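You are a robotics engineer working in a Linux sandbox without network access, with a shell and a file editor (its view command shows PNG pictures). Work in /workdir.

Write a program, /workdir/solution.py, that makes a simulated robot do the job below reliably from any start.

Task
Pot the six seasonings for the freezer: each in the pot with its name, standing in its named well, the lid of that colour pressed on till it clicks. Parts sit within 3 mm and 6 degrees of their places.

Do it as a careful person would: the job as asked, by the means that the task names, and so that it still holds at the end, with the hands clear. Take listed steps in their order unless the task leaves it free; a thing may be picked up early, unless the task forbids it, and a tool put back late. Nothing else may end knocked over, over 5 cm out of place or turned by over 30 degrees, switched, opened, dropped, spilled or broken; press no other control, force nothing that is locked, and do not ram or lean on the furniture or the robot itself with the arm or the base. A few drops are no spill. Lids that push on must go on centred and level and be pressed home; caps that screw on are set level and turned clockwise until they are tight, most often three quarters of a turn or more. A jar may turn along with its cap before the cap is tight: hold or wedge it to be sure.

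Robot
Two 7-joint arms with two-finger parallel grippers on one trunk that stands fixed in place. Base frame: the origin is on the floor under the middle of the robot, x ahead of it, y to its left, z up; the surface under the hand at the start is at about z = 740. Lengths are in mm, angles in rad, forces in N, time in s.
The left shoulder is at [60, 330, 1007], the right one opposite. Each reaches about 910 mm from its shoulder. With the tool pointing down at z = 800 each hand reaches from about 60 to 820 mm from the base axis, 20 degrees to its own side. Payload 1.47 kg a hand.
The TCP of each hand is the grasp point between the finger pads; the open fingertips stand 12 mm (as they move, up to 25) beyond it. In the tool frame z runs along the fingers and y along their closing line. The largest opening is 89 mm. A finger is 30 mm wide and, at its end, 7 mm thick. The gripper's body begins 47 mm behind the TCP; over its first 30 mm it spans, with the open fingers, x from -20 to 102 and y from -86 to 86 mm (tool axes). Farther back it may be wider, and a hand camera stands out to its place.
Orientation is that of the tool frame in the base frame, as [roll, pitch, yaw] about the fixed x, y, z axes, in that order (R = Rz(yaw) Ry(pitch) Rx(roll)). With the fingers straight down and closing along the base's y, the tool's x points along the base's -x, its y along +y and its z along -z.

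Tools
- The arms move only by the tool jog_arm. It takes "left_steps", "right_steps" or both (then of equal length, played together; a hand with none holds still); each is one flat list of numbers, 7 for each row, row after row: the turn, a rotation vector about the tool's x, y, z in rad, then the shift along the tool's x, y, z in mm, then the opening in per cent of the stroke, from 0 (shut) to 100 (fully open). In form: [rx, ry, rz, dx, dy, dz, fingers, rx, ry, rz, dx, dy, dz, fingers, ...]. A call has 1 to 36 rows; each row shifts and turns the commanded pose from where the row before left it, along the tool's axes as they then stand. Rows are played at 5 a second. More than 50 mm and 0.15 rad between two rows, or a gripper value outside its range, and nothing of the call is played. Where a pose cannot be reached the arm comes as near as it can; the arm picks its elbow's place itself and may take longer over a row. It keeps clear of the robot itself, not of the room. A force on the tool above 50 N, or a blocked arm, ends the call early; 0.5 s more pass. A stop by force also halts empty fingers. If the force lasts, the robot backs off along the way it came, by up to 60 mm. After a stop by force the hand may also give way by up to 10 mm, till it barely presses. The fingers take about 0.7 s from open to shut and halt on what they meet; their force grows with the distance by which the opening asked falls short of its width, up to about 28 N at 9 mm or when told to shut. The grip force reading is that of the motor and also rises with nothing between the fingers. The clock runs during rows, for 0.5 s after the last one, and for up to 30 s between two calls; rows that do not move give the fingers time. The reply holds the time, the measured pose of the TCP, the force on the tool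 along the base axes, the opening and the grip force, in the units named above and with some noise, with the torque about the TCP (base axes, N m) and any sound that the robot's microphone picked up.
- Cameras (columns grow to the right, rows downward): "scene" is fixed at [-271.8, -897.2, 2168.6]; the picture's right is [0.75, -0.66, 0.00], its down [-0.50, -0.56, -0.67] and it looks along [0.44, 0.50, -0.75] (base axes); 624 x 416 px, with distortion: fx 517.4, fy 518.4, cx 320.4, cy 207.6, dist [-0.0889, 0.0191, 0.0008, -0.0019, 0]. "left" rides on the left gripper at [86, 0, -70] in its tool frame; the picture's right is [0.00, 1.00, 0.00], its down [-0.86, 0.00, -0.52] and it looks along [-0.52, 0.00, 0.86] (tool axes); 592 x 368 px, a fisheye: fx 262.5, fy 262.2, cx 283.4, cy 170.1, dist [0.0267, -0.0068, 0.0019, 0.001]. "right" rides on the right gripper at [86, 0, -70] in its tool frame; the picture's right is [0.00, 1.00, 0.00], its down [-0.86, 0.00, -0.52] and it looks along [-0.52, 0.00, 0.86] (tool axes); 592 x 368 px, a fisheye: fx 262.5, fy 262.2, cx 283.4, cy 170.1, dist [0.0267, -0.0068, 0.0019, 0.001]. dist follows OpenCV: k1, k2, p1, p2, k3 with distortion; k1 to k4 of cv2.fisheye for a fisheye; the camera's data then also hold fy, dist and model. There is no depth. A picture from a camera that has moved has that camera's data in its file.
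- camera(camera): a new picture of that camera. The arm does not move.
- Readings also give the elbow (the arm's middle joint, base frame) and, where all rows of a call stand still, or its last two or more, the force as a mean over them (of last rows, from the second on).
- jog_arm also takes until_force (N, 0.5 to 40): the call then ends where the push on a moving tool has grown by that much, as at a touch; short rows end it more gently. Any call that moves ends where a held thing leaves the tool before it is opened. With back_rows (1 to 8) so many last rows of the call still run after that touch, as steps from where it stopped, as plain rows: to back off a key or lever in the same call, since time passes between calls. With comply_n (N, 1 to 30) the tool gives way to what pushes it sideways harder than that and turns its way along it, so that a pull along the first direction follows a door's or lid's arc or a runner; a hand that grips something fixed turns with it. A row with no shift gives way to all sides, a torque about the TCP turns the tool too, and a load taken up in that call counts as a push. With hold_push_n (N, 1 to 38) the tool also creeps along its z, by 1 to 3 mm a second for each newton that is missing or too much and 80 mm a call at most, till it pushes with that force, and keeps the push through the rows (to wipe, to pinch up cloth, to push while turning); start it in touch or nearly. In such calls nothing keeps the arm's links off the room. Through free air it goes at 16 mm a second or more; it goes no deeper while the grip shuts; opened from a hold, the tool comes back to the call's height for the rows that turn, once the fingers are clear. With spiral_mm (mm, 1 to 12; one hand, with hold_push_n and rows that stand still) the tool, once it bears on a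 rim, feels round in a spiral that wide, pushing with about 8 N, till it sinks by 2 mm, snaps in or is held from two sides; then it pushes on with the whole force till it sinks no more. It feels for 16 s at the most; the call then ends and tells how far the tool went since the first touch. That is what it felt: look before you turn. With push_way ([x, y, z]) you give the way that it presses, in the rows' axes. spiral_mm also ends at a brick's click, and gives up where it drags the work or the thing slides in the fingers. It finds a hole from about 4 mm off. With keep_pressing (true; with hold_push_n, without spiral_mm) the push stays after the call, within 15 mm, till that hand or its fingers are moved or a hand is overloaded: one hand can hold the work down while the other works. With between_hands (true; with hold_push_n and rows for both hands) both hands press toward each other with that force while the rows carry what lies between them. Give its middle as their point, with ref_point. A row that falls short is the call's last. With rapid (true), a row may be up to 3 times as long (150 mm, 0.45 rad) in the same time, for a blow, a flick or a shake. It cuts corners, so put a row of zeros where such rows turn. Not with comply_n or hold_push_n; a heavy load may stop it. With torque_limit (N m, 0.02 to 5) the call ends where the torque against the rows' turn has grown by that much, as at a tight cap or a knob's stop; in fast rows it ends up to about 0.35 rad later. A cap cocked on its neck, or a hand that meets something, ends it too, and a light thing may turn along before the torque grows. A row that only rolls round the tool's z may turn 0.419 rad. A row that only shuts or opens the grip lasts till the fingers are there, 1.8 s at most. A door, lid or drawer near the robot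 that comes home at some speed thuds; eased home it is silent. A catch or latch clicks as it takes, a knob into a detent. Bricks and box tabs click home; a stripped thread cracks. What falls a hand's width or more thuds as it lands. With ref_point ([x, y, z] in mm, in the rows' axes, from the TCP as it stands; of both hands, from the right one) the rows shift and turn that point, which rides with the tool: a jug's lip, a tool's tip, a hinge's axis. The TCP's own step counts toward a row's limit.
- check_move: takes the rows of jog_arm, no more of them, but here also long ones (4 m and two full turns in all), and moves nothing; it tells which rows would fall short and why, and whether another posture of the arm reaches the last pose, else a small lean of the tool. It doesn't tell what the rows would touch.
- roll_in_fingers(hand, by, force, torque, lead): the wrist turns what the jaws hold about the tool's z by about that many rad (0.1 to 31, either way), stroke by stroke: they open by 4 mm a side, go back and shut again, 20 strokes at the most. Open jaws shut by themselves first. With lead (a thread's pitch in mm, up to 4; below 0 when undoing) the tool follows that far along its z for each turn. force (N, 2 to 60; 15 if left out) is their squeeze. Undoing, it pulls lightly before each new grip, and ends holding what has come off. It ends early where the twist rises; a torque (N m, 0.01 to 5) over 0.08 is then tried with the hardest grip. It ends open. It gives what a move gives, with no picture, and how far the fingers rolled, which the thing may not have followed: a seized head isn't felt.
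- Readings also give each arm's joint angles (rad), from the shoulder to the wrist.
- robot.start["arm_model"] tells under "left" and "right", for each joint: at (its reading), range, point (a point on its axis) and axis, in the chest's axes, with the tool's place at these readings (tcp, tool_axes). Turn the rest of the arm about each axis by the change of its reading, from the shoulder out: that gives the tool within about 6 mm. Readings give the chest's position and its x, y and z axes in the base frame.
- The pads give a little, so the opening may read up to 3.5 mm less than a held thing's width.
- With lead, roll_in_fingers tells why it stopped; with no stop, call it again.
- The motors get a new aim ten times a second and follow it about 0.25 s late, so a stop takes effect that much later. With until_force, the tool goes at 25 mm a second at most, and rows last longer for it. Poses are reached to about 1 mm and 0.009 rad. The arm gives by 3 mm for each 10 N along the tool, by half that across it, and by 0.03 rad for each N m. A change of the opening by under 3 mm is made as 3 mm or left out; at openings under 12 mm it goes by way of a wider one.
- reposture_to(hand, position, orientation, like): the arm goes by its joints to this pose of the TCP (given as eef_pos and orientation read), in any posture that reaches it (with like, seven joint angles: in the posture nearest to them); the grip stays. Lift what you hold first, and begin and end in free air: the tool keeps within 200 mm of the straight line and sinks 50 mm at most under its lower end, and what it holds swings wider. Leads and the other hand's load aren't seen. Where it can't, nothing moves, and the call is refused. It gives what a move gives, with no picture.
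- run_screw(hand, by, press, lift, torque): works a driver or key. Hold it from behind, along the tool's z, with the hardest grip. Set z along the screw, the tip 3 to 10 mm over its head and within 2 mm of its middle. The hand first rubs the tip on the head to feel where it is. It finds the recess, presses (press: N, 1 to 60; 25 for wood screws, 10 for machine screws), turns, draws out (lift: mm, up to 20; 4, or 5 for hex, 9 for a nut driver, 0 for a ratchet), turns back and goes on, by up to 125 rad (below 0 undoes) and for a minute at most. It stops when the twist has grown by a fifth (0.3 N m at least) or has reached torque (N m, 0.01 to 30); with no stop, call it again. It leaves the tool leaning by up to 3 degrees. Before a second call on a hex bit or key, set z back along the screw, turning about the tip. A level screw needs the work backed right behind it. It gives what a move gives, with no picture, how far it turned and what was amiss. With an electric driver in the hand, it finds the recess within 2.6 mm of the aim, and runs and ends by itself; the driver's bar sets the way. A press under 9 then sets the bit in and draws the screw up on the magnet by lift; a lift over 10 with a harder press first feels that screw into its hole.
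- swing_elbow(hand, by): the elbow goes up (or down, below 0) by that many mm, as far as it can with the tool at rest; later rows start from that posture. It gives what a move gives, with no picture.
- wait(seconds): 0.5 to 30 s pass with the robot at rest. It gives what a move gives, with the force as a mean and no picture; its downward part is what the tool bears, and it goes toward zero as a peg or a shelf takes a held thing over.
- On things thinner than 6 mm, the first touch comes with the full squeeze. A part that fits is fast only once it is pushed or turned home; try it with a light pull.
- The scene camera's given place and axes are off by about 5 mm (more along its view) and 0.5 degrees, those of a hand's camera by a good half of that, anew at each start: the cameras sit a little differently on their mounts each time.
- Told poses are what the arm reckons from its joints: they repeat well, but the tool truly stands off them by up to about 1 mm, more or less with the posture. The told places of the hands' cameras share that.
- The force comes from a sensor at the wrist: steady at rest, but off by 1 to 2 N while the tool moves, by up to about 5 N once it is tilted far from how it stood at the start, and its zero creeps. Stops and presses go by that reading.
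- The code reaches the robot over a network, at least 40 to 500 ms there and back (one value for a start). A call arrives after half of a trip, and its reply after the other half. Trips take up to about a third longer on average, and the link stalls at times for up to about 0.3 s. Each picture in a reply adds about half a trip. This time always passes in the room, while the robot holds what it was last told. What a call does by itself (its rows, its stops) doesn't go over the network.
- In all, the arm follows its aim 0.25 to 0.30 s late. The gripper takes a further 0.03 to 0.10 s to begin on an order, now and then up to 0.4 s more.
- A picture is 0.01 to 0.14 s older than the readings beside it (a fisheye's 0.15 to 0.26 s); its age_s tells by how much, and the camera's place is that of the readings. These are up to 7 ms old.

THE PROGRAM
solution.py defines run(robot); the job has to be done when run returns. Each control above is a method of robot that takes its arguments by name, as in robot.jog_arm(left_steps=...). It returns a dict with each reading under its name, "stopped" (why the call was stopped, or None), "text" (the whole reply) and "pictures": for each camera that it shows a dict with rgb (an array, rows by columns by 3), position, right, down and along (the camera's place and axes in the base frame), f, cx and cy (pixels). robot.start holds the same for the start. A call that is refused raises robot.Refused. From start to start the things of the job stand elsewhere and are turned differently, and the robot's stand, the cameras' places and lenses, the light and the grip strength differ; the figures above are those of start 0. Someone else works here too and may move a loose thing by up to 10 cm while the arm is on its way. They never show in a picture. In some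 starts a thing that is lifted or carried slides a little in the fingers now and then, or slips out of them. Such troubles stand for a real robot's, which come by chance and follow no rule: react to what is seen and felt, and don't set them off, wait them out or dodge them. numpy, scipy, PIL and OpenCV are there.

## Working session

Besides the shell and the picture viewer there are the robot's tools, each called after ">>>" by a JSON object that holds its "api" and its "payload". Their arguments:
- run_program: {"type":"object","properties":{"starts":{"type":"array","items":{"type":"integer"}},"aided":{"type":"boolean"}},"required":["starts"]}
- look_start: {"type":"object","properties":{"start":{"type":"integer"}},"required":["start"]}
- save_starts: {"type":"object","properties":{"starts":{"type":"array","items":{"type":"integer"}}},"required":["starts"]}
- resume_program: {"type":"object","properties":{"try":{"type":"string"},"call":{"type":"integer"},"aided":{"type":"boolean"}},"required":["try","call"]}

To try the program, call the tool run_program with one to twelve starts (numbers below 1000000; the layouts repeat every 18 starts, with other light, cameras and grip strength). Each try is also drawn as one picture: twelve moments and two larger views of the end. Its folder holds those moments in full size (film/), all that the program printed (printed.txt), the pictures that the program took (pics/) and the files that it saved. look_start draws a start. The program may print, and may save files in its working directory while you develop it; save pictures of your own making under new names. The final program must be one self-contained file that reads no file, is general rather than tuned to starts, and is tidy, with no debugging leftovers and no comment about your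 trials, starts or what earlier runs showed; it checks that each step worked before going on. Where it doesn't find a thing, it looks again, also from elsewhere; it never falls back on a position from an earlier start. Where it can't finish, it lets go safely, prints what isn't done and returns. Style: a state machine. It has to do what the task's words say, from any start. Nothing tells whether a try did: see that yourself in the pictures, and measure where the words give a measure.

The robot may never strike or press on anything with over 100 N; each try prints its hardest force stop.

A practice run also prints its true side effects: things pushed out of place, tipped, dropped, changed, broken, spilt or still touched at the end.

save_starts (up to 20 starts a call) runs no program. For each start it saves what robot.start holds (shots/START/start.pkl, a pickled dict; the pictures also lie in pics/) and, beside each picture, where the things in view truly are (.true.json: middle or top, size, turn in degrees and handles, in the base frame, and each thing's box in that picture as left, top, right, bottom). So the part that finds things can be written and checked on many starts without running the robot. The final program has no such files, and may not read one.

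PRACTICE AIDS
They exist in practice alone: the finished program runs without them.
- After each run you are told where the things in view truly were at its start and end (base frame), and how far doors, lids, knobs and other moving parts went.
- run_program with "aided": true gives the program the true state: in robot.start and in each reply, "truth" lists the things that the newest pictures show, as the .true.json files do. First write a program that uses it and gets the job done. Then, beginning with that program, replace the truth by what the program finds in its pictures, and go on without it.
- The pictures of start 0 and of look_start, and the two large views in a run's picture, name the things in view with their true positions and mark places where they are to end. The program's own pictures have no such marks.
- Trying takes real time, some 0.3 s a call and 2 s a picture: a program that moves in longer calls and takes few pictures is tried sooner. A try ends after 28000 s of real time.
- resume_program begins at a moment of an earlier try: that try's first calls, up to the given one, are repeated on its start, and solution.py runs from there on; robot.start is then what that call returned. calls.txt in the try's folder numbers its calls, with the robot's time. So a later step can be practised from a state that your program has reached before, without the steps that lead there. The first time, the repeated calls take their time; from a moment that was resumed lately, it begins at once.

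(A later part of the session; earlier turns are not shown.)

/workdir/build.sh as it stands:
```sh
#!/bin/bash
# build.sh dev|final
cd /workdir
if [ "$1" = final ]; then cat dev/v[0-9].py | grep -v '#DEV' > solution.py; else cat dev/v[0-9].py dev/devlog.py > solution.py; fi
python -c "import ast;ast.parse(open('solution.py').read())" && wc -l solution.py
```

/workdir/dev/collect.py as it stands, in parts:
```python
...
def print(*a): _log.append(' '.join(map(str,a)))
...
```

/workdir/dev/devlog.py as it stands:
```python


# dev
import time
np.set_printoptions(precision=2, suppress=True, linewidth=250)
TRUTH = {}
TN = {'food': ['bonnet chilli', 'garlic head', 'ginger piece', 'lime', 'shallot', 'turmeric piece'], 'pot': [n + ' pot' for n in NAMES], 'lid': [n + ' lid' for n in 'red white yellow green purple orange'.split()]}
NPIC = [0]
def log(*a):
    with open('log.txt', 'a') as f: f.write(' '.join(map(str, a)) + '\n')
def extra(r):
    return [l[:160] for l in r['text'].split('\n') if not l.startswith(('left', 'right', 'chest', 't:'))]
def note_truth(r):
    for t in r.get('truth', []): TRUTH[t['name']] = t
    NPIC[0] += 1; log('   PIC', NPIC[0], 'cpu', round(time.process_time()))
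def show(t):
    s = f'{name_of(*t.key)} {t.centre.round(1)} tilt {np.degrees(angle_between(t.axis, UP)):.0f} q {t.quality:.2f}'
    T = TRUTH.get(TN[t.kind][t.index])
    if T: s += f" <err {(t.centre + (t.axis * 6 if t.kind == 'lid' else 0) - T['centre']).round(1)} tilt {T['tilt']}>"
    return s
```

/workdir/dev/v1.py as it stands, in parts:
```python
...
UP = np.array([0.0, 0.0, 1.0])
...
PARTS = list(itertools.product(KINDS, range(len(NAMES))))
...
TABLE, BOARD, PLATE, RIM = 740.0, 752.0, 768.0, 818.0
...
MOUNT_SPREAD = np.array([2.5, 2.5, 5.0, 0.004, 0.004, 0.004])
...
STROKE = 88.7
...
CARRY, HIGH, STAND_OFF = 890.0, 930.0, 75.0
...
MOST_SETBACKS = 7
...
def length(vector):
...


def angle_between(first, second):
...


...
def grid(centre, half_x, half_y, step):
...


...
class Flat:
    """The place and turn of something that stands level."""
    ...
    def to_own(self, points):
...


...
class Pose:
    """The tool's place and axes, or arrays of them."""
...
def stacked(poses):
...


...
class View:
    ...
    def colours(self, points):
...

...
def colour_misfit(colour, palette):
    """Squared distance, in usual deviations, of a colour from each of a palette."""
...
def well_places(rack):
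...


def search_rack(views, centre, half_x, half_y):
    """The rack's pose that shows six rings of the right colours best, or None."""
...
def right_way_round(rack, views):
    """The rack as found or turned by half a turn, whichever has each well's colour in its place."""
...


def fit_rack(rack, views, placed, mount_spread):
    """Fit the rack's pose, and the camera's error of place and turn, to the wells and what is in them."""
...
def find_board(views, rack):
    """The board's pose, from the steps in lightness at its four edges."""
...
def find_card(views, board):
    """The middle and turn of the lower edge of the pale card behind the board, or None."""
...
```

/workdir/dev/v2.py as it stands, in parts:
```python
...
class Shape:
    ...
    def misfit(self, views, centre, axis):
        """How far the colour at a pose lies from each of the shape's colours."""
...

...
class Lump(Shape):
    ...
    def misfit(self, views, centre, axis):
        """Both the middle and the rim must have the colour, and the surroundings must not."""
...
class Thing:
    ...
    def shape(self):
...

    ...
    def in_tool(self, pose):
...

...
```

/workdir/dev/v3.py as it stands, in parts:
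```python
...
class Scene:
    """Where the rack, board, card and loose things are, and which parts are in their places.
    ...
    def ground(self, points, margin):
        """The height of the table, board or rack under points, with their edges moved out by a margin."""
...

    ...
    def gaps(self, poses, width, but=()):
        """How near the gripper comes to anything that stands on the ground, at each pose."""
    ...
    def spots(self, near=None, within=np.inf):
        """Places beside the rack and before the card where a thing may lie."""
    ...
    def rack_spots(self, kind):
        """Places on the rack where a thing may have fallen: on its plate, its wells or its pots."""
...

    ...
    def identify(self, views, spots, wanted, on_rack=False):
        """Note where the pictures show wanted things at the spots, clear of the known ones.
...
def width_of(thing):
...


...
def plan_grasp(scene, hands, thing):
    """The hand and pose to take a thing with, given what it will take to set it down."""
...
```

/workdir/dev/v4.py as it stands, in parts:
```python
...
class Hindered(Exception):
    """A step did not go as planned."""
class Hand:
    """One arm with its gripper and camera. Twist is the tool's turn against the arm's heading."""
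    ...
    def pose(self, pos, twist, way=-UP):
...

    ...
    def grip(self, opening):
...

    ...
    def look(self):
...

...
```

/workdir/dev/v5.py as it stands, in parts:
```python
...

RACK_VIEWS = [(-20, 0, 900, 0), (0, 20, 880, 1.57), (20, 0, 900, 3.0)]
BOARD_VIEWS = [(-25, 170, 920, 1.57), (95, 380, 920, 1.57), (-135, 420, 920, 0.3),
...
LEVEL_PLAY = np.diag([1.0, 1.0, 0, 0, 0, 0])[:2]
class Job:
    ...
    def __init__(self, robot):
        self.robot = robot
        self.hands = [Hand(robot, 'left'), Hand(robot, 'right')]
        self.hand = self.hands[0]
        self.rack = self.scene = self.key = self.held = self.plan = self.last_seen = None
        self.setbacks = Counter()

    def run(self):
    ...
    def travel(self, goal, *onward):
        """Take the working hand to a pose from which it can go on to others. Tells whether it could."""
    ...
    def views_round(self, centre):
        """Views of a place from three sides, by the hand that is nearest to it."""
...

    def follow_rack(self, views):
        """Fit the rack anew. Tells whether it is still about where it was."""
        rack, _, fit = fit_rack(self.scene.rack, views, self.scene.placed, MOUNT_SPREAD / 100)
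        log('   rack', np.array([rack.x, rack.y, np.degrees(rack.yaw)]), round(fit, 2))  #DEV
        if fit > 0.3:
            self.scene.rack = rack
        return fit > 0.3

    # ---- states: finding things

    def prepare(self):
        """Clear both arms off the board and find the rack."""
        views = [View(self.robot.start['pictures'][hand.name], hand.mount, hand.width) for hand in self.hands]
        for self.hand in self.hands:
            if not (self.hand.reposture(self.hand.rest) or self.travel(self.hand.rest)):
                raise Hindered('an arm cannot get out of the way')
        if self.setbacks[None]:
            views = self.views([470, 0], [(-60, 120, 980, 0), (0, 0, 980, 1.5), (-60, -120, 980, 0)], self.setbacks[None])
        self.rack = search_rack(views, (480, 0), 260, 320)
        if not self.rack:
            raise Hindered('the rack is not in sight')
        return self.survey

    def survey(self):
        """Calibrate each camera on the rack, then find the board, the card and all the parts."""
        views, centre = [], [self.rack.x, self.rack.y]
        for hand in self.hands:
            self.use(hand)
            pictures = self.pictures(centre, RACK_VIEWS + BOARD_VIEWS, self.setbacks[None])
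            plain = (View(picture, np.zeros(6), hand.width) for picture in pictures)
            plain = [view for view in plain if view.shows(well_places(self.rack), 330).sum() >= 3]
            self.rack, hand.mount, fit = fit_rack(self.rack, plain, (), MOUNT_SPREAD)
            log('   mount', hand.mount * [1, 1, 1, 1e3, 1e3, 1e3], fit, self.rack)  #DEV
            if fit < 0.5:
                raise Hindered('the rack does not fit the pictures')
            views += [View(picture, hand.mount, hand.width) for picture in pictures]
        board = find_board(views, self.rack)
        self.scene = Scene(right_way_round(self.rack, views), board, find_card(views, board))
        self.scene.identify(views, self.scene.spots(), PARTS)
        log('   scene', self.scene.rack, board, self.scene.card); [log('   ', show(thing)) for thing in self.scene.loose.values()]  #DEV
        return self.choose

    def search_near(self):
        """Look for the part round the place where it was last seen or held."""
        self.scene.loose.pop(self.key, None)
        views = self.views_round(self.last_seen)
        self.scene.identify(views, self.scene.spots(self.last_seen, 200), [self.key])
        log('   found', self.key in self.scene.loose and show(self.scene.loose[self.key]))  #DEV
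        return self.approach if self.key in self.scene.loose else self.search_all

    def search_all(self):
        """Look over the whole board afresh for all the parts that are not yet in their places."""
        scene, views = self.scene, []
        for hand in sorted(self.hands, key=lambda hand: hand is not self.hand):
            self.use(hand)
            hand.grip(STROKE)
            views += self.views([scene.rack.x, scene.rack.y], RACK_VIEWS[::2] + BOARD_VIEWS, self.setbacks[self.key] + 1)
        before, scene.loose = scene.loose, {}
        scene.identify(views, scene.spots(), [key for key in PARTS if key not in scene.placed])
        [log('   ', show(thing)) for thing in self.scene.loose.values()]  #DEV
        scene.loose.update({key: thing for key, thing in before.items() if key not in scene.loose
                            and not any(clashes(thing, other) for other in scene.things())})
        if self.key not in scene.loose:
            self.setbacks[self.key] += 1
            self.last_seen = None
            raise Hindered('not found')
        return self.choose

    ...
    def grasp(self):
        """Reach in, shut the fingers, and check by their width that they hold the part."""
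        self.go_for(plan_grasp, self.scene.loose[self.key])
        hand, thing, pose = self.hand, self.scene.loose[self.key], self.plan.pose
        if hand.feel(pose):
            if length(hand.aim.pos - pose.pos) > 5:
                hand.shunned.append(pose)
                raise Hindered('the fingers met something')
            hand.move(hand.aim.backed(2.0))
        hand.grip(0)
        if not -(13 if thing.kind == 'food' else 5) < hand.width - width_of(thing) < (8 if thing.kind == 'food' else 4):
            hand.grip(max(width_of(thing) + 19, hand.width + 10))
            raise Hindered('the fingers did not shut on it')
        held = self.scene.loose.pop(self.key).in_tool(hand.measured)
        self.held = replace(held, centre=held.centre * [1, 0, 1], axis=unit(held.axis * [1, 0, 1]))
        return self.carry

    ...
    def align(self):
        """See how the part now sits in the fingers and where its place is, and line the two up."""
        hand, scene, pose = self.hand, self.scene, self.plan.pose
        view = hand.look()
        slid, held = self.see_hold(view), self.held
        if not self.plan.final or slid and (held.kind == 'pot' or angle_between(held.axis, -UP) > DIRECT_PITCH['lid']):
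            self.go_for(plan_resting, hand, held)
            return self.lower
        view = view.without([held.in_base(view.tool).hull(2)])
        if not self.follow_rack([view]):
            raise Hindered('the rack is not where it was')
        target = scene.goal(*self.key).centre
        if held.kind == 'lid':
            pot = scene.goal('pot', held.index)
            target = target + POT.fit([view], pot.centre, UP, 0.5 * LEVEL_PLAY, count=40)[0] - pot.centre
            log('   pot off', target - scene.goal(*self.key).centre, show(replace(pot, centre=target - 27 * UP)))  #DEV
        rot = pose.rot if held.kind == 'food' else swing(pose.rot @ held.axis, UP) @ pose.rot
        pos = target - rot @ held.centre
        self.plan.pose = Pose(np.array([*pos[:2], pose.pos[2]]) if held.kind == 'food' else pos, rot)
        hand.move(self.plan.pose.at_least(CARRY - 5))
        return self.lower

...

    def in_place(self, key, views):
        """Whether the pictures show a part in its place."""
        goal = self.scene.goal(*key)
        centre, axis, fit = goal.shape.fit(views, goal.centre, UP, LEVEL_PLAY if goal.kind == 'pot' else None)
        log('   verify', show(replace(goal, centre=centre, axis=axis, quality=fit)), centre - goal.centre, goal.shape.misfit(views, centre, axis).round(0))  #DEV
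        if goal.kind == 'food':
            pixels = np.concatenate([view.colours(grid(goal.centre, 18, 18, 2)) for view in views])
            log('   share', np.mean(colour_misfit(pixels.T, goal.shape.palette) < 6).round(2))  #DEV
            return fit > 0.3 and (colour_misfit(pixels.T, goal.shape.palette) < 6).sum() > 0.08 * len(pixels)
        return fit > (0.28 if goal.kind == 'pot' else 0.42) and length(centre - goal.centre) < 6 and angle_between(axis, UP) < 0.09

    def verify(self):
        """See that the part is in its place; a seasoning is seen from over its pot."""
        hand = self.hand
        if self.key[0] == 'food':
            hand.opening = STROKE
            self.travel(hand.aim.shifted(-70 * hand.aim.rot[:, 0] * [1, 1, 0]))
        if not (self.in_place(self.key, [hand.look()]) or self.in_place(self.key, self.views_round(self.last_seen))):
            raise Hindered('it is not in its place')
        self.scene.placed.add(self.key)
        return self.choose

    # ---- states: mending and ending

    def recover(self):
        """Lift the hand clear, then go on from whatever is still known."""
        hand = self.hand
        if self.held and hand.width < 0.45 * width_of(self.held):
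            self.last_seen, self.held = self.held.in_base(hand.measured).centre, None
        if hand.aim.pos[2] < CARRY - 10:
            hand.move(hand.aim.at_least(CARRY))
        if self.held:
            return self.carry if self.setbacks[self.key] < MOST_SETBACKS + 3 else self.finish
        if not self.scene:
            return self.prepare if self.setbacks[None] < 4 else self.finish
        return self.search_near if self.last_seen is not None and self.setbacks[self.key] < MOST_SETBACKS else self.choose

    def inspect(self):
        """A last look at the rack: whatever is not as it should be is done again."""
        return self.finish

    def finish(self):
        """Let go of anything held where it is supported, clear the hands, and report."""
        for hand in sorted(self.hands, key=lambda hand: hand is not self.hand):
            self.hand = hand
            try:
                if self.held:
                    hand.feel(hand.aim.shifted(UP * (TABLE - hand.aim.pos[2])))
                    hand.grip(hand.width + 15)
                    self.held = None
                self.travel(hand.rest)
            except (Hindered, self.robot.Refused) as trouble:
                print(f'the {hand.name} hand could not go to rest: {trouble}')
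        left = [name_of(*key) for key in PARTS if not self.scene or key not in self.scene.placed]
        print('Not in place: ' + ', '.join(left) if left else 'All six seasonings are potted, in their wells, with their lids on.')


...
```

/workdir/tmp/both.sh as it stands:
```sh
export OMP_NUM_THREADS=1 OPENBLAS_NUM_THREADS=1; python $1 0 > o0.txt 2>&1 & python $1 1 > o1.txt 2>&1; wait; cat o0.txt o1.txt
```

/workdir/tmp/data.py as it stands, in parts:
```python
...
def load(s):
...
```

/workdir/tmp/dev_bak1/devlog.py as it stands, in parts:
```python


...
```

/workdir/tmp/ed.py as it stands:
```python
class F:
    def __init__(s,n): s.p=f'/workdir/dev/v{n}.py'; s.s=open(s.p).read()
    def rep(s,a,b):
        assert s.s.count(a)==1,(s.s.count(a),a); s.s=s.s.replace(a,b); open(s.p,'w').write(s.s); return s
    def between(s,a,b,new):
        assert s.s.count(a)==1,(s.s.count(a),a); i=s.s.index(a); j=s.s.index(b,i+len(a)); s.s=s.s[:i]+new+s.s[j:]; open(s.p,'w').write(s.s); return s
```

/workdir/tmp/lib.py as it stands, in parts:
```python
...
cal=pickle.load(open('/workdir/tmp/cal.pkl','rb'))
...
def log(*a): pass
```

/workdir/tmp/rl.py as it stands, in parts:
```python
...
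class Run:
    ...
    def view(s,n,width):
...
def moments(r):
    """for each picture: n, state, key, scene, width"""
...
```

```bash
cd /workdir/tmp && cat > e4.py <<'E'
from ed import F
f=F(5)
f.rep('''RACK_VIEWS = [''','''WIDE_VIEWS = [(-60, 120, 980, 0), (0, 0, 980, 1.5), (-60, -120, 980, 0)]
RACK_VIEWS = [''')
f.rep('''        self.rack = self.scene = self.key = self.held = self.plan = self.last_seen = None
''','''        self.rack = self.scene = self.key = self.held = self.plan = self.last_seen = None
        self.rack_lost = False
''')
f.between('    def follow_rack(self, views):','    # ---- states: finding things','''    def view_down(self, centre, turn_by):
        """A view straight down on a place, with the tool turned by an angle from how it is."""
        hand, twist = self.hand, self.hand.twist(self.hand.aim)
        rot = hand.pose(centre, twist + turn_by * np.sign(np.pi - twist)).rot
        hand.opening = STROKE
        self.travel(Pose(np.array([*centre[:2], CARRY]) - 70 * rot[:, 0], rot))
        return hand.look()

    def follow_rack(self, views):
        """Fit the rack anew, and check that it is still about where it was."""
        rack, _, fit = fit_rack(self.scene.rack, views, self.scene.placed, MOUNT_SPREAD / 100)
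        log('   rack', np.array([rack.x, rack.y, np.degrees(rack.yaw)]), round(fit, 2))  #DEV
        self.rack_lost = fit < 0.3 or length(well_places(rack) - well_places(self.scene.rack)).max() > 16
        if self.rack_lost:
            raise Hindered('the rack is not where it was')
        self.scene.rack = rack

''')
f.rep("self.views([470, 0], [(-60, 120, 980, 0), (0, 0, 980, 1.5), (-60, -120, 980, 0)], self.setbacks[None])","self.views([470, 0], WIDE_VIEWS, self.setbacks[None])")
f.rep('''        log('   scene', self.scene.rack''','''        self.scene.uneven = [thing.centre for thing in self.scene.loose.values() if thing.kind == 'food']
        log('   scene', self.scene.rack''')
f.between('    def search_near(self):','    def search_all(self):','''    def search_for_rack(self):
        """Look from higher up for a rack that has been moved."""
        scene, centre = self.scene, [self.scene.rack.x, self.scene.rack.y]
        views = self.views(centre, WIDE_VIEWS, self.setbacks[self.key])
        rack = search_rack(views, centre, 210, 250)
        self.rack_lost = False
        if rack:
            rack.yaw += np.pi * round((scene.rack.yaw - rack.yaw) / np.pi)
            scene.rack = fit_rack(rack, views, scene.placed, MOUNT_SPREAD / 100)[0]
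        log('   rack again', rack, scene.rack)  #DEV
        return self.recover

    def search_near(self):
        """Look for the part round the place where it was last seen or held: on the board, the rack, or in its pot."""
        scene, key = self.scene, self.key
        scene.loose.pop(key, None)
        views = self.views_round(self.last_seen)
        by_rack = scene.ground(self.last_seen, 50) == PLATE
        if scene.ground(self.last_seen, 0) == PLATE:
            self.follow_rack(views)
        scene.identify(views, scene.spots(self.last_seen, 200), [key])
        if by_rack:
            scene.identify(views, scene.rack_spots(key[0]), [key], on_rack=True)
        log('   found', key in scene.loose and show(scene.loose[key]))  #DEV
        if key in scene.loose:
            return self.approach
        if by_rack and key[0] == 'food' and self.in_place(key, [self.view_down(scene.goal(*key).centre, 0)]):
            scene.placed.add(key)
            return self.choose
        return self.search_all

''')
f.rep('''        [log('   ', show(thing)) for thing in self.scene.loose.values()]  #DEV
        scene.loose.update''','''        scene.identify(views, scene.rack_spots(self.key[0]), [self.key], on_rack=True)
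        [log('   ', show(thing)) for thing in self.scene.loose.values()]  #DEV
        scene.loose.update''')
f.rep('''            hand.grip(max(width_of(thing) + 19, hand.width + 10))
''','''            self.scene.empty += [thing.centre] * (hand.width < 3)
            hand.grip(max(width_of(thing) + 19, hand.width + 10))
''')
f.rep('''        if not self.follow_rack([view]):
            raise Hindered('the rack is not where it was')
''','''        self.follow_rack([view])
''')
f.between('    def in_place(self, key, views):','    # ---- states: mending','''    def in_place(self, key, views):
        """Whether the pictures show a part in its place; for a seasoning they must look down into its pot."""
        goal = self.scene.goal(*key)
        centre, axis, fit = goal.shape.fit(views, goal.centre, UP, LEVEL_PLAY if goal.kind == 'pot' else None)
        log('   verify', show(replace(goal, centre=centre, axis=axis, quality=fit)), centre - goal.centre, goal.shape.misfit(views, centre, axis).round(0))  #DEV
        if goal.kind == 'food':
            pixels = np.concatenate([view.colours(grid(centre, 8, 8, 1)) for view in views])
            log('   share', np.mean(colour_misfit(pixels.T, goal.shape.palette) < 6).round(2))  #DEV
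            coloured = (colour_misfit(pixels.T, goal.shape.palette) < 6).sum() > 0.2 * len(pixels)
            return coloured and fit > 0.37 and length((centre - goal.centre)[:2]) < 18
        return fit > (0.28 if goal.kind == 'pot' else 0.42) and length(centre - goal.centre) < 6 and angle_between(axis, UP) < 0.09

    def verify(self):
        """See that the part is in its place; in doubt, look again from elsewhere."""
        key, place = self.key, self.scene.goal(*self.key).centre
        if key[0] == 'food':
            seen = any(self.in_place(key, [self.view_down(place, turn_by)]) for turn_by in (0, 1.2))
        else:
            seen = self.in_place(key, [self.hand.look()]) or self.in_place(key, self.views_round(place))
        if not seen:
            raise Hindered('it is not in its place')
        self.scene.placed.add(key)
        return self.choose

''')
f.rep('''        if self.held:
            return self.carry if''','''        if self.rack_lost:
            return self.search_for_rack
        if self.held:
            return self.carry if''')
f.between('    def inspect(self):','    def finish(self):','''    def inspect(self):
        """A last look at the rack: a lid that is no longer in its place is put on again."""
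        scene = self.scene
        views = self.views_round(np.array([scene.rack.x, scene.rack.y, PLATE]))
        self.follow_rack(views)
        for key in sorted(key for key in scene.placed if key[0] == 'lid'):
            place = scene.goal(*key).centre
            if not (self.in_place(key, views) or self.in_place(key, [self.view_down(place, 0)])):
                scene.placed.remove(key)
                self.key, self.last_seen = key, place
                raise Hindered('it is no longer in its place')
        return self.finish

''')
f.rep('''            return self.prepare if self.setbacks[None] < 4 else self.finish
''','''            return self.prepare if self.setbacks[None] < 4 else self.finish
''')
E
python e4.py && cd .. && ./build.sh dev && cd tmp && cat > t_onrack.py <<'E'
from rl import *
r=Run('016_start12')
M={n:(st,key,copy.deepcopy(sc),w) for n,st,key,sc,w in moments(r)}
st,key,sc,w=M[53]
for ns in ((53,54,55),range(56,72)):
    vs=[r.view(n,88.7) for n in ns]
    for k in [('food',5)]+[('lid',i) for i in range(6)]:
        sc.loose={}; t0=time.time(); sc.identify(vs,sc.rack_spots(k[0]),[k],on_rack=True)
        print(k,[(t.centre,round(t.quality,2)) for t in sc.loose.values()],round(time.time()-t0,1))
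    for i in range(5):
        sc.loose={}; sc.placed.remove(('food',i)); sc.identify(vs,sc.rack_spots('food'),[('food',i)],on_rack=True); sc.placed.add(('food',i))
        print('food',i,[(t.centre,round(t.quality,2)) for t in sc.loose.values()])
sc.loose={}; sc.identify(vs,sc.rack_spots('food'),[key],on_rack=True); th=sc.loose[key]
class R: start=pickle.load(open('/workdir/shots/0/start.pkl','rb'))
hands=[Hand(R,'left'),Hand(R,'right')]
for h in hands: h.aim=h.rest
t0=time.time(); p=plan_grasp(sc,hands,th); print(time.time()-t0,p.cost,p.hand.name,p.pose,th.in_tool(p.pose).centre,sc.gaps(stacked([p.pose]),47,[key]),sc.rack.to_own(th.centre))
E
python t_onrack.py
```

```text
1426 solution.py
('food', 5) [(array([511.91,   1.37, 775.98]), np.float64(0.42))] 0.4
('lid', 0) [] 2.0
('lid', 1) [(array([586.93,  56.95, 836.11]), np.float64(0.47))] 2.0
('lid', 2) [] 2.2
('lid', 3) [] 2.1
('lid', 4) [] 1.8
('lid', 5) [] 1.9
food 0 []
food 1 []
food 2 []
food 3 []
food 4 []
('food', 5) [(array([511.72,   1.09, 775.4 ]), np.float64(0.53))] 0.6
('lid', 0) [] 4.7
('lid', 1) [] 4.6
('lid', 2) [] 4.4
('lid', 3) [] 4.7
('lid', 4) [] 4.5
('lid', 5) [] 4.5
food 0 []
food 1 []
food 2 []
food 3 []
food 4 []
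0.4285409450531006 22.446443298604084 right Pose(pos=array([511.72,   1.09, 794.14]), rot=array([[ 0.04,  1.  ,  0.  ],
       [ 1.  , -0.04,  0.  ],
       [ 0.  ,  0.  , -1.  ]])) [ 0.    0.   18.73] [0.23] [-18.09 -45.27 775.4 ]
```

```bash
cd /workdir/tmp && cat > e5.py <<'E'
from ed import F
f=F(5)
f.rep('''            raise Hindered('it is no longer where it was seen')''','''            self.scene.empty.append(thing.centre)
            raise Hindered('it is no longer where it was seen')''')
f.rep('''        return self.search_near if self.last_seen is not None and self.setbacks[self.key] < MOST_SETBACKS else self.choose
''','''        if self.last_seen is None or self.setbacks[self.key] >= MOST_SETBACKS:
            return self.choose
        return self.search_near if self.setbacks[self.key] % 4 else self.search_all
''')
F(3).rep("empty are those where a grasp found nothing.","empty are those where a thing was sought in vain.")
E
python e5.py && cd .. && ./build.sh dev
```

```text
1429 solution.py
```

>>> {"api": "run_program", "payload": {"starts": [18,19,20,21,22,23,24,25,26,27,28,30], "aided": true}}

```text
start 18: the program ran to its end; ended at 985 s after 419 calls; force stops 0; side effects: none; picture: runs/017_start18/film.png
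truly, at the start (base frame, mm): cold rack middle [486.0, 43.0, 768.0], turned -88.0 degrees; chilli pot middle [651.0, 393.0, 777.0], turned 115.0 degrees; garlic head middle [693.0, -41.0, 769.0], turned -105.0 degrees; ginger pot middle [434.0, 461.0, 777.0], turned 81.0 degrees; garlic pot middle [527.0, 488.0, 773.0], turned 81.0 degrees; ginger piece middle [650.0, 120.0, 761.0], turned -37.0 degrees; lime pot middle [382.0, 273.0, 777.0], turned -155.0 degrees; shallot pot middle [529.0, 242.0, 777.0], turned 22.0 degrees; bonnet chilli middle [694.0, 255.0, 766.0], turned 27.0 degrees; shallot middle [651.0, 197.0, 768.0], turned 11.0 degrees; turmeric pot middle [466.0, 335.0, 777.0], turned 173.0 degrees; turmeric piece middle [528.0, -232.0, 760.0], turned 125.0 degrees; lime middle [660.0, -184.0, 769.0], turned -12.0 degrees; red lid middle [528.0, -336.0, 766.0], turned -146.0 degrees; yellow lid middle [379.0, -285.0, 764.0], turned 170.0 degrees; green lid middle [637.0, -373.0, 766.0], turned 158.0 degrees
truly, at the end (base frame, mm): cold rack middle [486.0, 43.0, 768.0], turned -88.0 degrees; chilli pot middle [536.0, 133.0, 793.0], turned 83.0 degrees; ginger pot middle [542.0, -43.0, 793.0], turned 18.0 degrees; garlic pot middle [539.0, 45.0, 793.0], turned 34.0 degrees; ginger piece middle [541.0, -37.0, 781.0], turned -46.0 degrees; lime pot middle [442.0, 130.0, 793.0], turned -174.0 degrees; shallot pot middle [445.0, 42.0, 793.0], turned 22.0 degrees; shallot middle [445.0, 49.0, 788.0], turned -10.0 degrees; turmeric pot middle [447.0, -45.0, 793.0], turned 141.0 degrees; turmeric piece middle [441.0, -42.0, 780.0], turned 163.0 degrees; lime middle [440.0, 131.0, 788.0], turned 36.0 degrees; red lid middle [536.0, 133.0, 826.0], turned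 -102.0 degrees; yellow lid middle [542.0, -43.0, 826.0], turned -162.0 degrees; green lid middle [442.0, 130.0, 826.0], turned -143.0 degrees; white lid middle [539.0, 45.0, 826.0], turned -123.0 degrees; purple lid middle [445.0, 42.0, 826.0], turned 47.0 degrees
lime pot: it is no longer where it was seen
All six seasonings are potted, in their wells, with their lids on.

start 19: the program ran to its end; ended at 885 s after 384 calls; force stops 0; side effects: none; picture: runs/017_start19/film.png
truly, at the start (base frame, mm): cold rack middle [492.0, -78.0, 768.0], turned -88.0 degrees; chilli pot middle [570.0, 140.0, 777.0], turned 153.0 degrees; garlic head middle [755.0, -22.0, 752.0], turned 34.0 degrees; ginger pot middle [511.0, 221.0, 777.0], turned -88.0 degrees; garlic pot middle [369.0, 331.0, 777.0], turned -30.0 degrees; ginger piece middle [655.0, -3.0, 761.0], turned -39.0 degrees; lime pot middle [440.0, 149.0, 777.0], turned -178.0 degrees; shallot pot middle [586.0, 306.0, 777.0], turned -165.0 degrees; bonnet chilli middle [372.0, 232.0, 766.0], turned -64.0 degrees; shallot middle [657.0, 76.0, 768.0], turned 11.0 degrees; turmeric pot middle [505.0, 346.0, 777.0], turned -104.0 degrees; turmeric piece middle [707.0, -74.0, 760.0], turned -5.0 degrees; lime middle [667.0, -305.0, 769.0], turned -12.0 degrees; red lid middle [490.0, -534.0, 757.0], turned 87.0 degrees; yellow lid middle [572.0, -306.0, 766.0], turned 62.0 degrees; green lid middle [379.0, -388.0, 761.0], turned 123.0 degrees
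truly, at the end (base frame, mm): cold rack middle [492.0, -78.0, 768.0], turned -88.0 degrees; chilli pot middle [542.0, 12.0, 793.0], turned 135.0 degrees; garlic head middle [552.0, -82.0, 784.0], turned 40.0 degrees; ginger pot middle [547.0, -164.0, 793.0], turned -43.0 degrees; garlic pot middle [545.0, -76.0, 793.0], turned -75.0 degrees; ginger piece middle [551.0, -169.0, 781.0], turned -54.0 degrees; lime pot middle [448.0, 8.0, 793.0], turned 164.0 degrees; shallot pot middle [451.0, -80.0, 793.0], turned 180.0 degrees; bonnet chilli middle [537.0, 13.0, 786.0], turned -82.0 degrees; shallot middle [445.0, -81.0, 788.0], turned 1.0 degrees; turmeric pot middle [454.0, -167.0, 793.0], turned -152.0 degrees; turmeric piece middle [451.0, -161.0, 780.0], turned -2.0 degrees; lime middle [444.0, 9.0, 788.0], turned 23.0 degrees; red lid middle [542.0, 12.0, 826.0], turned 143.0 degrees; yellow lid middle [547.0, -164.0, 826.0], turned 75.0 degrees; green lid middle [448.0, 8.0, 826.0], turned -180.0 degrees
All six seasonings are potted, in their wells, with their lids on.

start 20: the simulator could not run this start; take another

start 21: the program ran to its end; ended at 909 s after 390 calls; force stops 0; side effects: none; picture: runs/017_start21/film.png
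truly, at the start (base frame, mm): cold rack middle [403.0, 29.0, 768.0], turned -86.0 degrees; chilli pot middle [396.0, 325.0, 777.0], turned 4.0 degrees; garlic head middle [363.0, -241.0, 769.0], turned 97.0 degrees; ginger pot middle [489.0, 330.0, 777.0], turned -16.0 degrees; garlic pot middle [456.0, 450.0, 777.0], turned -99.0 degrees; ginger piece middle [565.0, 110.0, 761.0], turned -35.0 degrees; lime pot middle [316.0, 404.0, 777.0], turned -176.0 degrees; shallot pot middle [618.0, 349.0, 773.0], turned 169.0 degrees; bonnet chilli middle [580.0, 28.0, 766.0], turned -147.0 degrees; shallot middle [563.0, 188.0, 768.0], turned 13.0 degrees; turmeric pot middle [261.0, 215.0, 772.0], turned 95.0 degrees; turmeric piece middle [514.0, -254.0, 760.0], turned 127.0 degrees; lime middle [583.0, -193.0, 769.0], turned -10.0 degrees; red lid middle [526.0, -349.0, 766.0], turned 25.0 degrees; yellow lid middle [322.0, -160.0, 766.0], turned 6.0 degrees; green lid middle [397.0, -427.0, 757.0], turned -114.0 degrees
truly, at the end (base frame, mm): cold rack middle [402.0, 29.0, 768.0], turned -87.0 degrees; chilli pot middle [450.0, 120.0, 793.0], turned 0.0 degrees; ginger pot middle [460.0, -56.0, 793.0], turned -52.0 degrees; garlic pot middle [455.0, 32.0, 793.0], turned -147.0 degrees; ginger piece middle [453.0, -57.0, 781.0], turned -42.0 degrees; lime pot middle [355.0, 115.0, 793.0], turned 134.0 degrees; shallot pot middle [361.0, 27.0, 793.0], turned 122.0 degrees; turmeric pot middle [366.0, -61.0, 793.0], turned 84.0 degrees; turmeric piece middle [358.0, -60.0, 780.0], turned 148.0 degrees; lime middle [351.0, 112.0, 788.0], turned 35.0 degrees; red lid middle [450.0, 120.0, 826.0], turned 80.0 degrees; yellow lid middle [460.0, -56.0, 826.0],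 turned 17.0 degrees; green lid middle [355.0, 115.0, 826.0], turned -43.0 degrees; white lid middle [455.0, 32.0, 826.0], turned -85.0 degrees; purple lid middle [361.0, 27.0, 826.0], turned -56.0 degrees; orange lid middle [366.0, -61.0, 826.0], turned -179.0 degrees
All six seasonings are potted, in their wells, with their lids on.

start 22: the program ran to its end; ended at 1125 s after 425 calls; force stops 0; side effects: none; picture: runs/017_start22/film.png
truly, at the start (base frame, mm): cold rack middle [438.0, -72.0, 768.0], turned -89.0 degrees; chilli pot middle [495.0, 252.0, 777.0], turned -46.0 degrees; garlic head middle [581.0, -129.0, 769.0], turned -100.0 degrees; ginger pot middle [669.0, 170.0, 773.0], turned 89.0 degrees; garlic pot middle [335.0, 379.0, 771.0], turned -115.0 degrees; ginger piece middle [602.0, -1.0, 761.0], turned -40.0 degrees; lime pot middle [375.0, 137.0, 777.0], turned -89.0 degrees; shallot pot middle [507.0, 380.0, 771.0], turned 103.0 degrees; bonnet chilli middle [590.0, 292.0, 766.0], turned -28.0 degrees; shallot middle [606.0, 78.0, 768.0], turned 10.0 degrees; turmeric pot middle [383.0, 235.0, 777.0], turned -98.0 degrees; turmeric piece middle [573.0, 190.0, 760.0], turned 152.0 degrees; lime middle [608.0, -303.0, 769.0], turned -13.0 degrees; red lid middle [382.0, -371.0, 766.0], turned -89.0 degrees; yellow lid middle [369.0, -257.0, 766.0], turned -99.0 degrees; green lid middle [578.0, -456.0, 766.0], turned -163.0 degrees
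truly, at the end (base frame, mm): cold rack middle [438.0, -72.0, 768.0], turned -89.0 degrees; chilli pot middle [490.0, 16.0, 793.0], turned -78.0 degrees; garlic head middle [489.0, -70.0, 789.0], turned -96.0 degrees; ginger pot middle [492.0, -159.0, 793.0], turned -26.0 degrees; garlic pot middle [490.0, -72.0, 793.0], turned -178.0 degrees; ginger piece middle [495.0, -164.0, 781.0], turned -47.0 degrees; lime pot middle [396.0, 15.0, 793.0], turned -91.0 degrees; shallot pot middle [397.0, -72.0, 793.0], turned 85.0 degrees; bonnet chilli middle [488.0, 15.0, 786.0], turned -62.0 degrees; shallot middle [391.0, -75.0, 788.0], turned -15.0 degrees; turmeric pot middle [398.0, -161.0, 793.0], turned -130.0 degrees; turmeric piece middle [407.0, -162.0, 780.0], turned 125.0 degrees; lime middle [394.0, 14.0, 789.0], turned 26.0 degrees; red lid middle [490.0, 16.0, 826.0], turned -46.0 degrees; yellow lid middle [492.0, -159.0, 826.0], turned -85.0 degrees; green lid middle [396.0, 15.0, 826.0], turned -104.0 degrees
All six seasonings are potted, in their wells, with their lids on.

start 23: the simulator could not run this start; take another

start 24: the simulator could not run this start; take another

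start 25: the simulator could not run this start; take another

start 26: the simulator could not run this start; take another

start 27: the simulator could not run this start; take another

start 28: the program ran to its end; ended at 932 s after 424 calls; force stops 0; side effects: none; picture: runs/017_start28/film.png
truly, at the start (base frame, mm): cold rack middle [540.0, 91.0, 768.0], turned -91.0 degrees; chilli pot middle [595.0, 349.0, 777.0], turned 118.0 degrees; garlic head middle [678.0, -53.0, 769.0], turned -146.0 degrees; ginger pot middle [737.0, 427.0, 777.0], turned 29.0 degrees; garlic pot middle [493.0, 536.0, 773.0], turned -160.0 degrees; ginger piece middle [706.0, 157.0, 761.0], turned -42.0 degrees; lime pot middle [484.0, 302.0, 777.0], turned -91.0 degrees; shallot pot middle [628.0, 485.0, 777.0], turned -176.0 degrees; bonnet chilli middle [722.0, 285.0, 767.0], turned -152.0 degrees; shallot middle [713.0, 236.0, 768.0], turned 8.0 degrees; turmeric pot middle [438.0, 401.0, 777.0], turned -161.0 degrees; turmeric piece middle [745.0, 35.0, 760.0], turned 98.0 degrees; lime middle [703.0, -145.0, 769.0], turned -15.0 degrees; red lid middle [764.0, -226.0, 763.0], turned -109.0 degrees; yellow lid middle [491.0, -203.0, 766.0], turned 43.0 degrees; green lid middle [671.0, -238.0, 766.0], turned -18.0 degrees
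truly, at the end (base frame, mm): cold rack middle [540.0, 91.0, 768.0], turned -91.0 degrees; chilli pot middle [593.0, 179.0, 793.0], turned 103.0 degrees; ginger pot middle [591.0, 3.0, 793.0], turned 0.0 degrees; garlic pot middle [592.0, 89.0, 793.0], turned 150.0 degrees; ginger piece middle [593.0, 10.0, 781.0], turned -56.0 degrees; lime pot middle [500.0, 180.0, 793.0], turned -105.0 degrees; shallot pot middle [499.0, 92.0, 793.0], turned 142.0 degrees; shallot middle [493.0, 89.0, 788.0], turned 1.0 degrees; turmeric pot middle [497.0, 4.0, 793.0], turned 155.0 degrees; turmeric piece middle [489.0, 2.0, 780.0], turned 58.0 degrees; lime middle [501.0, 180.0, 789.0], turned 24.0 degrees; red lid middle [593.0, 179.0, 826.0], turned -67.0 degrees; yellow lid middle [591.0, 3.0, 826.0], turned 59.0 degrees; green lid middle [500.0, 180.0, 826.0], turned -76.0 degrees; white lid middle [592.0, 89.0, 826.0], turned 47.0 degrees; purple lid middle [499.0, 92.0, 826.0], turned -30.0 degrees
All six seasonings are potted, in their wells, with their lids on.

start 30: the simulator could not run this start; take another
```

```bash
cd /workdir; ls -d runs/017*; for d in runs/017*; do echo $d $(ls $d | tr '\n' ' ') $(wc -l < $d/log.txt); done; python tmp/sum.py 017; free -m; df -h /workdir /tmp | cat; du -sh runs
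```

```text
runs/017_start18
runs/017_start19
runs/017_start20
runs/017_start21
runs/017_start22
runs/017_start23
runs/017_start24
runs/017_start25
runs/017_start26
runs/017_start27
runs/017_start28
runs/017_start30
runs/017_start18 calls.txt film film.png log.txt pics printed.txt solution.py 683
runs/017_start19 calls.txt film film.png log.txt pics printed.txt solution.py 640
runs/017_start20 log.txt pics printed.txt solution.py 44
runs/017_start21 calls.txt film film.png log.txt pics printed.txt solution.py 645
runs/017_start22 calls.txt film film.png log.txt pics printed.txt solution.py 703
runs/017_start23 log.txt pics printed.txt solution.py 44
runs/017_start24 log.txt pics printed.txt solution.py 44
runs/017_start25 log.txt pics printed.txt solution.py 44
runs/017_start26 log.txt pics printed.txt solution.py 44
runs/017_start27 log.txt pics printed.txt solution.py 44
runs/017_start28 calls.txt film film.png log.txt pics printed.txt solution.py 694
runs/017_start30 log.txt pics printed.txt solution.py 44
017_start18 t 985.2 spirals 0 repostures 1 All six seasonings are potted, in their wells, with their li
   141:  held [-0.68 0. 21.41] [ 0. -0. -1.] -> [-2.94 0.46 24.1 ] [ 0.01 0. -1. ] chilli pot [536.8 133.9 865.5] tilt 0 q 0.60 <err [-0.2 -0.1 0.5] tilt 1> SLID
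   184: [approach lime pot] t=273.1 it is no longer where it was seen
   649:  held [-1.36 -0. 29.34] [ 0.14 -0. -0.99] -> [-0.92 0.27 28.92] [ 0.07 0. -1. ] ginger lid [542.3 -43.4 860.9] tilt 5 q 0.70 <err [-0.5 0. 0.9] tilt 3> SLID
017_start19 t 884.7 spirals 0 repostures 2 All six seasonings are potted, in their wells, with their li
   470:  held [-0.05 -0. 27.47] [-0. 0. -1.] -> [-0.06 0.48 26.58] [ 0.09 -0. -1. ] ginger lid [ 547. -165.4 863.4] tilt 6 q 0.53 <err [ 0.6 -2.2 1.4] tilt 1> SLID
017_start20 t 67.8 spirals 0 repostures 0 
017_start21 t 909.0 spirals 2 repostures 0 All six seasonings are potted, in their wells, with their li
   612:  held [-0.33 0. 27.81] [ 0. 0. -1.] -> [-1.28 -0.57 26.86] [ 0.09 0. -1. ] ginger lid [461.4 -54.3 864.3] tilt 5 q 0.57 <err [1. 0.5 3.3] tilt 2> SLID
017_start22 t 1124.7 spirals 1 repostures 0 All six seasonings are potted, in their wells, with their li
   231:  held [-10.68 0. 18.12] [ 0.42 0. -0.91] -> [-9.72 0.91 20.07] [ 0.5 -0. -0.86] ginger pot [ 490.2 -161.1 868.6] tilt 5 q 0.43 <err [0.2 0.9 0.6] tilt 4> SLID
   255:  held [-0.19 -0. 20.8 ] [ 0. -0. -1.] -> [ 1.19 0.61 14.71] [ 0.02 -0. -1. ] ginger pot [ 491.3 -157. 875.2] tilt 1 q 0.57 <err [0.3 1. 0.2] tilt 0> SLID
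   582:  held [ 0.25 0. 28.42] [ 0. -0. -1.] -> [-4.85 0.99 30.79] [ 0.06 0. -1. ] garlic lid [496.8 -70.3 857.9] tilt 3 q 0.72 SLID
017_start23 t 61.8 spirals 0 repostures 0 
017_start24 t 65.6 spirals 0 repostures 0 
017_start25 t 78.4 spirals 0 repostures 0 
017_start26 t 61.5 spirals 0 repostures 0 
017_start27 t 60.4 spirals 0 repostures 0 
017_start28 t 931.5 spirals 2 repostures 4 All six seasonings are potted, in their wells, with their li
   171:  held [ 0.21 0. 20.48] [-0. 0. -1.] -> [-2.1 -0.37 23.71] [ 0. -0. -1.] shallot pot [498.1 92.5 866.3] tilt 0 q 0.54 <err [ 1.1 -0.5 0.3] tilt 1> SLID
017_start30 t 61.7 spirals 0 repostures 0 
               total        used        free      shared  buff/cache   available
Mem:            3984         275        3806          13          53        3709
Swap:              0           0           0
Filesystem      Size  Used Avail Use% Mounted on
/dev/vda        252G  2.7G   79G   4% /
/dev/vda        252G  2.7G   79G   4% /
1.3G	runs
```

```bash
cd /workdir && tail -n 6 runs/017_start20/log.txt | cut -c1-200; cat runs/017_start20/printed.txt; echo; for r in 016_start9 016_start11 017_start18 017_start19 017_start21 017_start22 017_start28; do echo $r $(grep PIC runs/$r/log.txt | sed -n '1p;18p;19p;20p;21p;30p;40p;50p;60p;$p' | awk '{printf "%s:%s ", $2,$4}'); done; for d in runs/017*; do echo $d $(stat -c '%y' $d/solution.py | cut -c12-19) $(stat -c '%y' $d/log.txt | cut -c12-19) $(stat -c '%y' $d/printed.txt | cut -c12-19) $(grep PIC $d/log.txt | sed -n '18p'); done; dmesg 2>/dev/null | tail -5; nproc
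```

```text
   PIC 16 cpu 4
   jog right 7 {} [ 561. -377.  920.] err [ 0.4 -0.5 -0.1] F [-0.3, -0.1, -0.2] w 88.8 t 65.1 []
   PIC 17 cpu 4
   jog right 7 {} [ 601. -137.  920.] err [-0.3  0.3  0.2] F [-0.2, 0.1, -0.4] w 88.8 t 67.8 []
   PIC 18 cpu 4
   mount [ 0.56 -1.88 -0.9  -1.29 -5.05  0.97] 0.8485074919386092 Flat(x=np.float64(462.91985356931747), y=np.float64(-47.65830636615131), yaw=np.float64(0.12391400814224718))

016_start9 1:2 18:4 19:38 20:38 21:39 30:44 40:53 50:62 60:69 72:75
016_start11 1:2 18:4 19:41 20:42 21:42 30:47 40:57 50:67 60:74 76:82
017_start18 1:1 18:48 19:73 20:73 21:73 30:78 40:82 50:95 60:105 81:118
017_start19 1:1 18:46 19:70 20:71 21:71 30:77 40:85 50:96 60:104 75:112
017_start21 1:1 18:46 19:78 20:78 21:79 30:85 40:96 50:108 60:117 75:126
017_start22 1:1 18:47 19:77 20:78 21:78 30:84 40:89 50:107 60:117 81:131
017_start28 1:1 18:3 19:78 20:78 21:79 30:84 40:90 50:100 60:109 79:119
runs/017_start18 16:30:12 16:57:09 16:57:09 PIC 18 cpu 48
runs/017_start19 16:30:13 16:55:47 16:55:47 PIC 18 cpu 46
runs/017_start20 16:29:48 16:30:55 16:29:49 PIC 18 cpu 4
runs/017_start21 16:30:14 16:56:33 16:56:33 PIC 18 cpu 46
runs/017_start22 16:30:13 16:58:38 16:58:38 PIC 18 cpu 47
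runs/017_start23 16:29:47 16:30:54 16:29:49 PIC 18 cpu 4
runs/017_start24 16:29:24 16:30:25 16:29:25 PIC 18 cpu 4
runs/017_start25 16:29:24 16:30:38 16:29:25 PIC 18 cpu 4
runs/017_start26 16:29:49 16:30:54 16:29:50 PIC 18 cpu 4
runs/017_start27 16:29:23 16:30:24 16:29:24 PIC 18 cpu 4
runs/017_start28 16:29:24 16:56:40 16:56:40 PIC 18 cpu 3
runs/017_start30 16:29:48 16:30:52 16:29:49 PIC 18 cpu 4
2
```

```bash
cd /workdir/tmp && cat > t_mem.py <<'E'
from lib import *
import resource
def rss(t): print(t,resource.getrusage(0).ru_maxrss//1024,'MB',round(time.process_time(),1),flush=True)
rss('start')
s=4
vs,T=views(s,('rack','survey')); vs=vs[:18]; rss(f'views {len(vs)}')
rack=right_way_round(Flat(*cal[s,'left'][0]),vs)
fit_rack(rack,vs[:4],(),MOUNT_SPREAD); rss('rack')
board=find_board(vs,rack); rss('board'); card=find_card(vs,board); rss('card')
sc=Scene(rack,board,card); sc.identify(vs,sc.spots(),PARTS); rss('identify'); print(len(sc.loose),[list(v.edge_maps) for v in vs[:8]])
E
OMP_NUM_THREADS=1 python t_mem.py; python -c "
import cv2; print(cv2.__version__, cv2.getNumThreads())"
```

```text
start 82 MB 1.0
views 18 260 MB 2.8
rack 266 MB 3.8
board 285 MB 5.4
card 285 MB 8.8
identify 477 MB 27.5
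18 [[0, 3, 1.5], [0, 3, 1.5], [0, 3, 1.5], [0, 3, 1.5], [0], [0], [0], [0]]
4.12.0 2
```

```bash
cd /workdir/tmp && grep -n "\.lab\|\.free\|edge_maps\|\.busy" ../dev/v*.py | cut -c1-170; bash both.sh t_all.py; cp o0.txt all_old0.txt; cp o1.txt all_old1.txt
```

```text
../dev/v1.py:206:        self.lab = cv2.cvtColor(rgb / 255, cv2.COLOR_RGB2Lab)
../dev/v1.py:207:        self.free = self.unhidden(width)
../dev/v1.py:213:        doubled *= self.free * strength / power / (cv2.GaussianBlur(strength, (0, 0), 2.0) + 5)
../dev/v1.py:214:        self.edge_maps = {0: np.dstack([doubled.real, doubled.imag, self.free]).astype(np.float32)}
../dev/v1.py:215:        self.busy = cv2.GaussianBlur(np.dstack([np.abs(doubled), self.free]).astype(np.float32), (0, 0), 14)
../dev/v1.py:219:        rows, cols = np.indices(self.lab.shape[:2])
../dev/v1.py:232:        view, free = copy.copy(self), self.free.copy()
../dev/v1.py:236:        view.free, view.edge_maps = free, {0: self.edge_maps[0] * free[..., None]}
../dev/v1.py:254:        return (sample(self.free, self.project(points)) > 0.5) & (length(points - self.pos) < within)
../dev/v1.py:257:        return sample(self.lab, self.project(points))[self.shows(points)]
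../dev/v1.py:261:        if blur not in self.edge_maps:
../dev/v1.py:262:            self.edge_maps[blur] = cv2.GaussianBlur(self.edge_maps[0], (0, 0), blur)
../dev/v1.py:265:        found = sample(self.edge_maps[blur], spots)
../dev/v1.py:291:        total, seen = total + sample(view.lab, view.project(spots)) * weight, seen + weight
../dev/v2.py:209:    total = sum(sample(view.busy, view.project(spots + 20 * UP)) * view.shows(spots + 20 * UP)[:, None] for view in views)
../dev/v3.py:175:    spots, room = scene.free_spots(held.key)
0 32s 0.55 0.49 0.55 0.64 0.67 0.60 | 0.94 0.96 0.79 0.88(!5) 0.72 0.85 | 0.68 0.55 0.57 0.66 0.57(!6) 0.67 |
2 39s 0.59 0.50 0.58 0.68 0.69 0.59 | 0.95 1.08 0.83 1.03 0.78 1.01 | 0.68 0.66 0.58 0.66 0.61 0.40 |
4 28s 0.60 0.58 0.54 0.69 0.53 0.60 | 0.90 0.96 1.02 0.90 0.81 0.96 | 0.69 0.69 0.50 0.68 0.62 0.69 |
6 43s 0.58 0.51 0.59 0.46 0.63 0.53 | 0.73 1.01 0.95 0.89 0.92 0.88 | 0.68 0.65 0.52 0.66 0.58(!5) 0.44 |
8 48s 0.61 0.48 0.51 0.66 0.55 0.54 | 0.92 0.85 0.88 0.88 0.66 0.86 | 0.68 0.67 0.54 0.66 0.62 0.51 |
10 27s 0.58 0.54 0.55 0.61 0.61 0.54 | 0.65 0.70 0.72 0.87 0.73 0.89 | 0.67 0.58 0.59 0.67 0.63(!5) 0.65 |
12 23s 0.67 0.57 0.63 0.60 0.72 0.67 | 0.85 0.87 0.85 0.88 0.84 0.85 | 0.68 0.65 0.60 0.65 0.65 0.67 |
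14 28s 0.58 0.51 0.58 0.64 0.69 0.62 | 0.97 0.93 0.94 0.88 1.00 0.90 | 0.69 0.55(!5) 0.58 0.66 0.58(!5) 0.68 |
16 43s 0.61 0.42 0.59 0.65 0.65 0.61 | 0.95 0.94 0.92 0.98 0.92 0.79 | 0.67 0.63 0.65 0.66 0.64 0.67 |
1 22s 0.60 0.57 0.52 0.65 0.57 0.63 | 0.90 0.86 0.83 0.72 0.70 0.86 | 0.69 0.62(!6) 0.45 0.67 0.66 0.66 |
3 22s 0.58 0.52 0.52 0.62 0.56 0.60 | 0.71 0.97 0.97 0.82 0.84 0.78 | 0.66 0.67 0.53 0.67 0.64 0.61 |
5 29s 0.60 0.53 0.57 0.63 0.59 0.54 | 1.03 1.07 0.99 1.02 1.06 0.96 | 0.69 0.66 0.60 0.68 0.66 0.42 |
7 42s 0.68 0.60 0.63 0.34 0.64 0.64 | 0.93 0.91 0.87 0.79 1.02 0.83 | 0.68 0.54 0.65 0.67 0.64 0.61 |
9 45s 0.61 0.37 0.55 0.63 0.65 0.59 | 0.96 1.00 0.86 0.94 0.88 0.87 | 0.68 0.64 0.59 0.68 0.66 0.68 |
11 58s 0.56 0.47 0.56 0.61 0.51 0.56 | 0.93 0.85 0.69 0.89 0.95 0.72 | 0.67 0.53 0.58 0.58 0.52(!5) 0.68 |
13 47s 0.50 0.45 0.51 0.56 0.50 0.59 | 0.83 0.95 0.92 0.85 0.72 0.89 | 0.69 0.55 0.53 0.66 0.58(!5) 0.56 |
15 39s 0.64 0.58 0.62 0.57 0.44 0.66 | 0.98 0.86 0.88 1.02 0.91 0.92 | 0.69 0.57 0.58 0.68 0.63 0.68 |
17 39s 0.59 0.47 0.53 0.60 0.59 0.53 | 1.01 0.89 0.88 0.91 0.98 0.93 | 0.69 0.69 0.55 0.69 0.60(!5) 0.56 |
```

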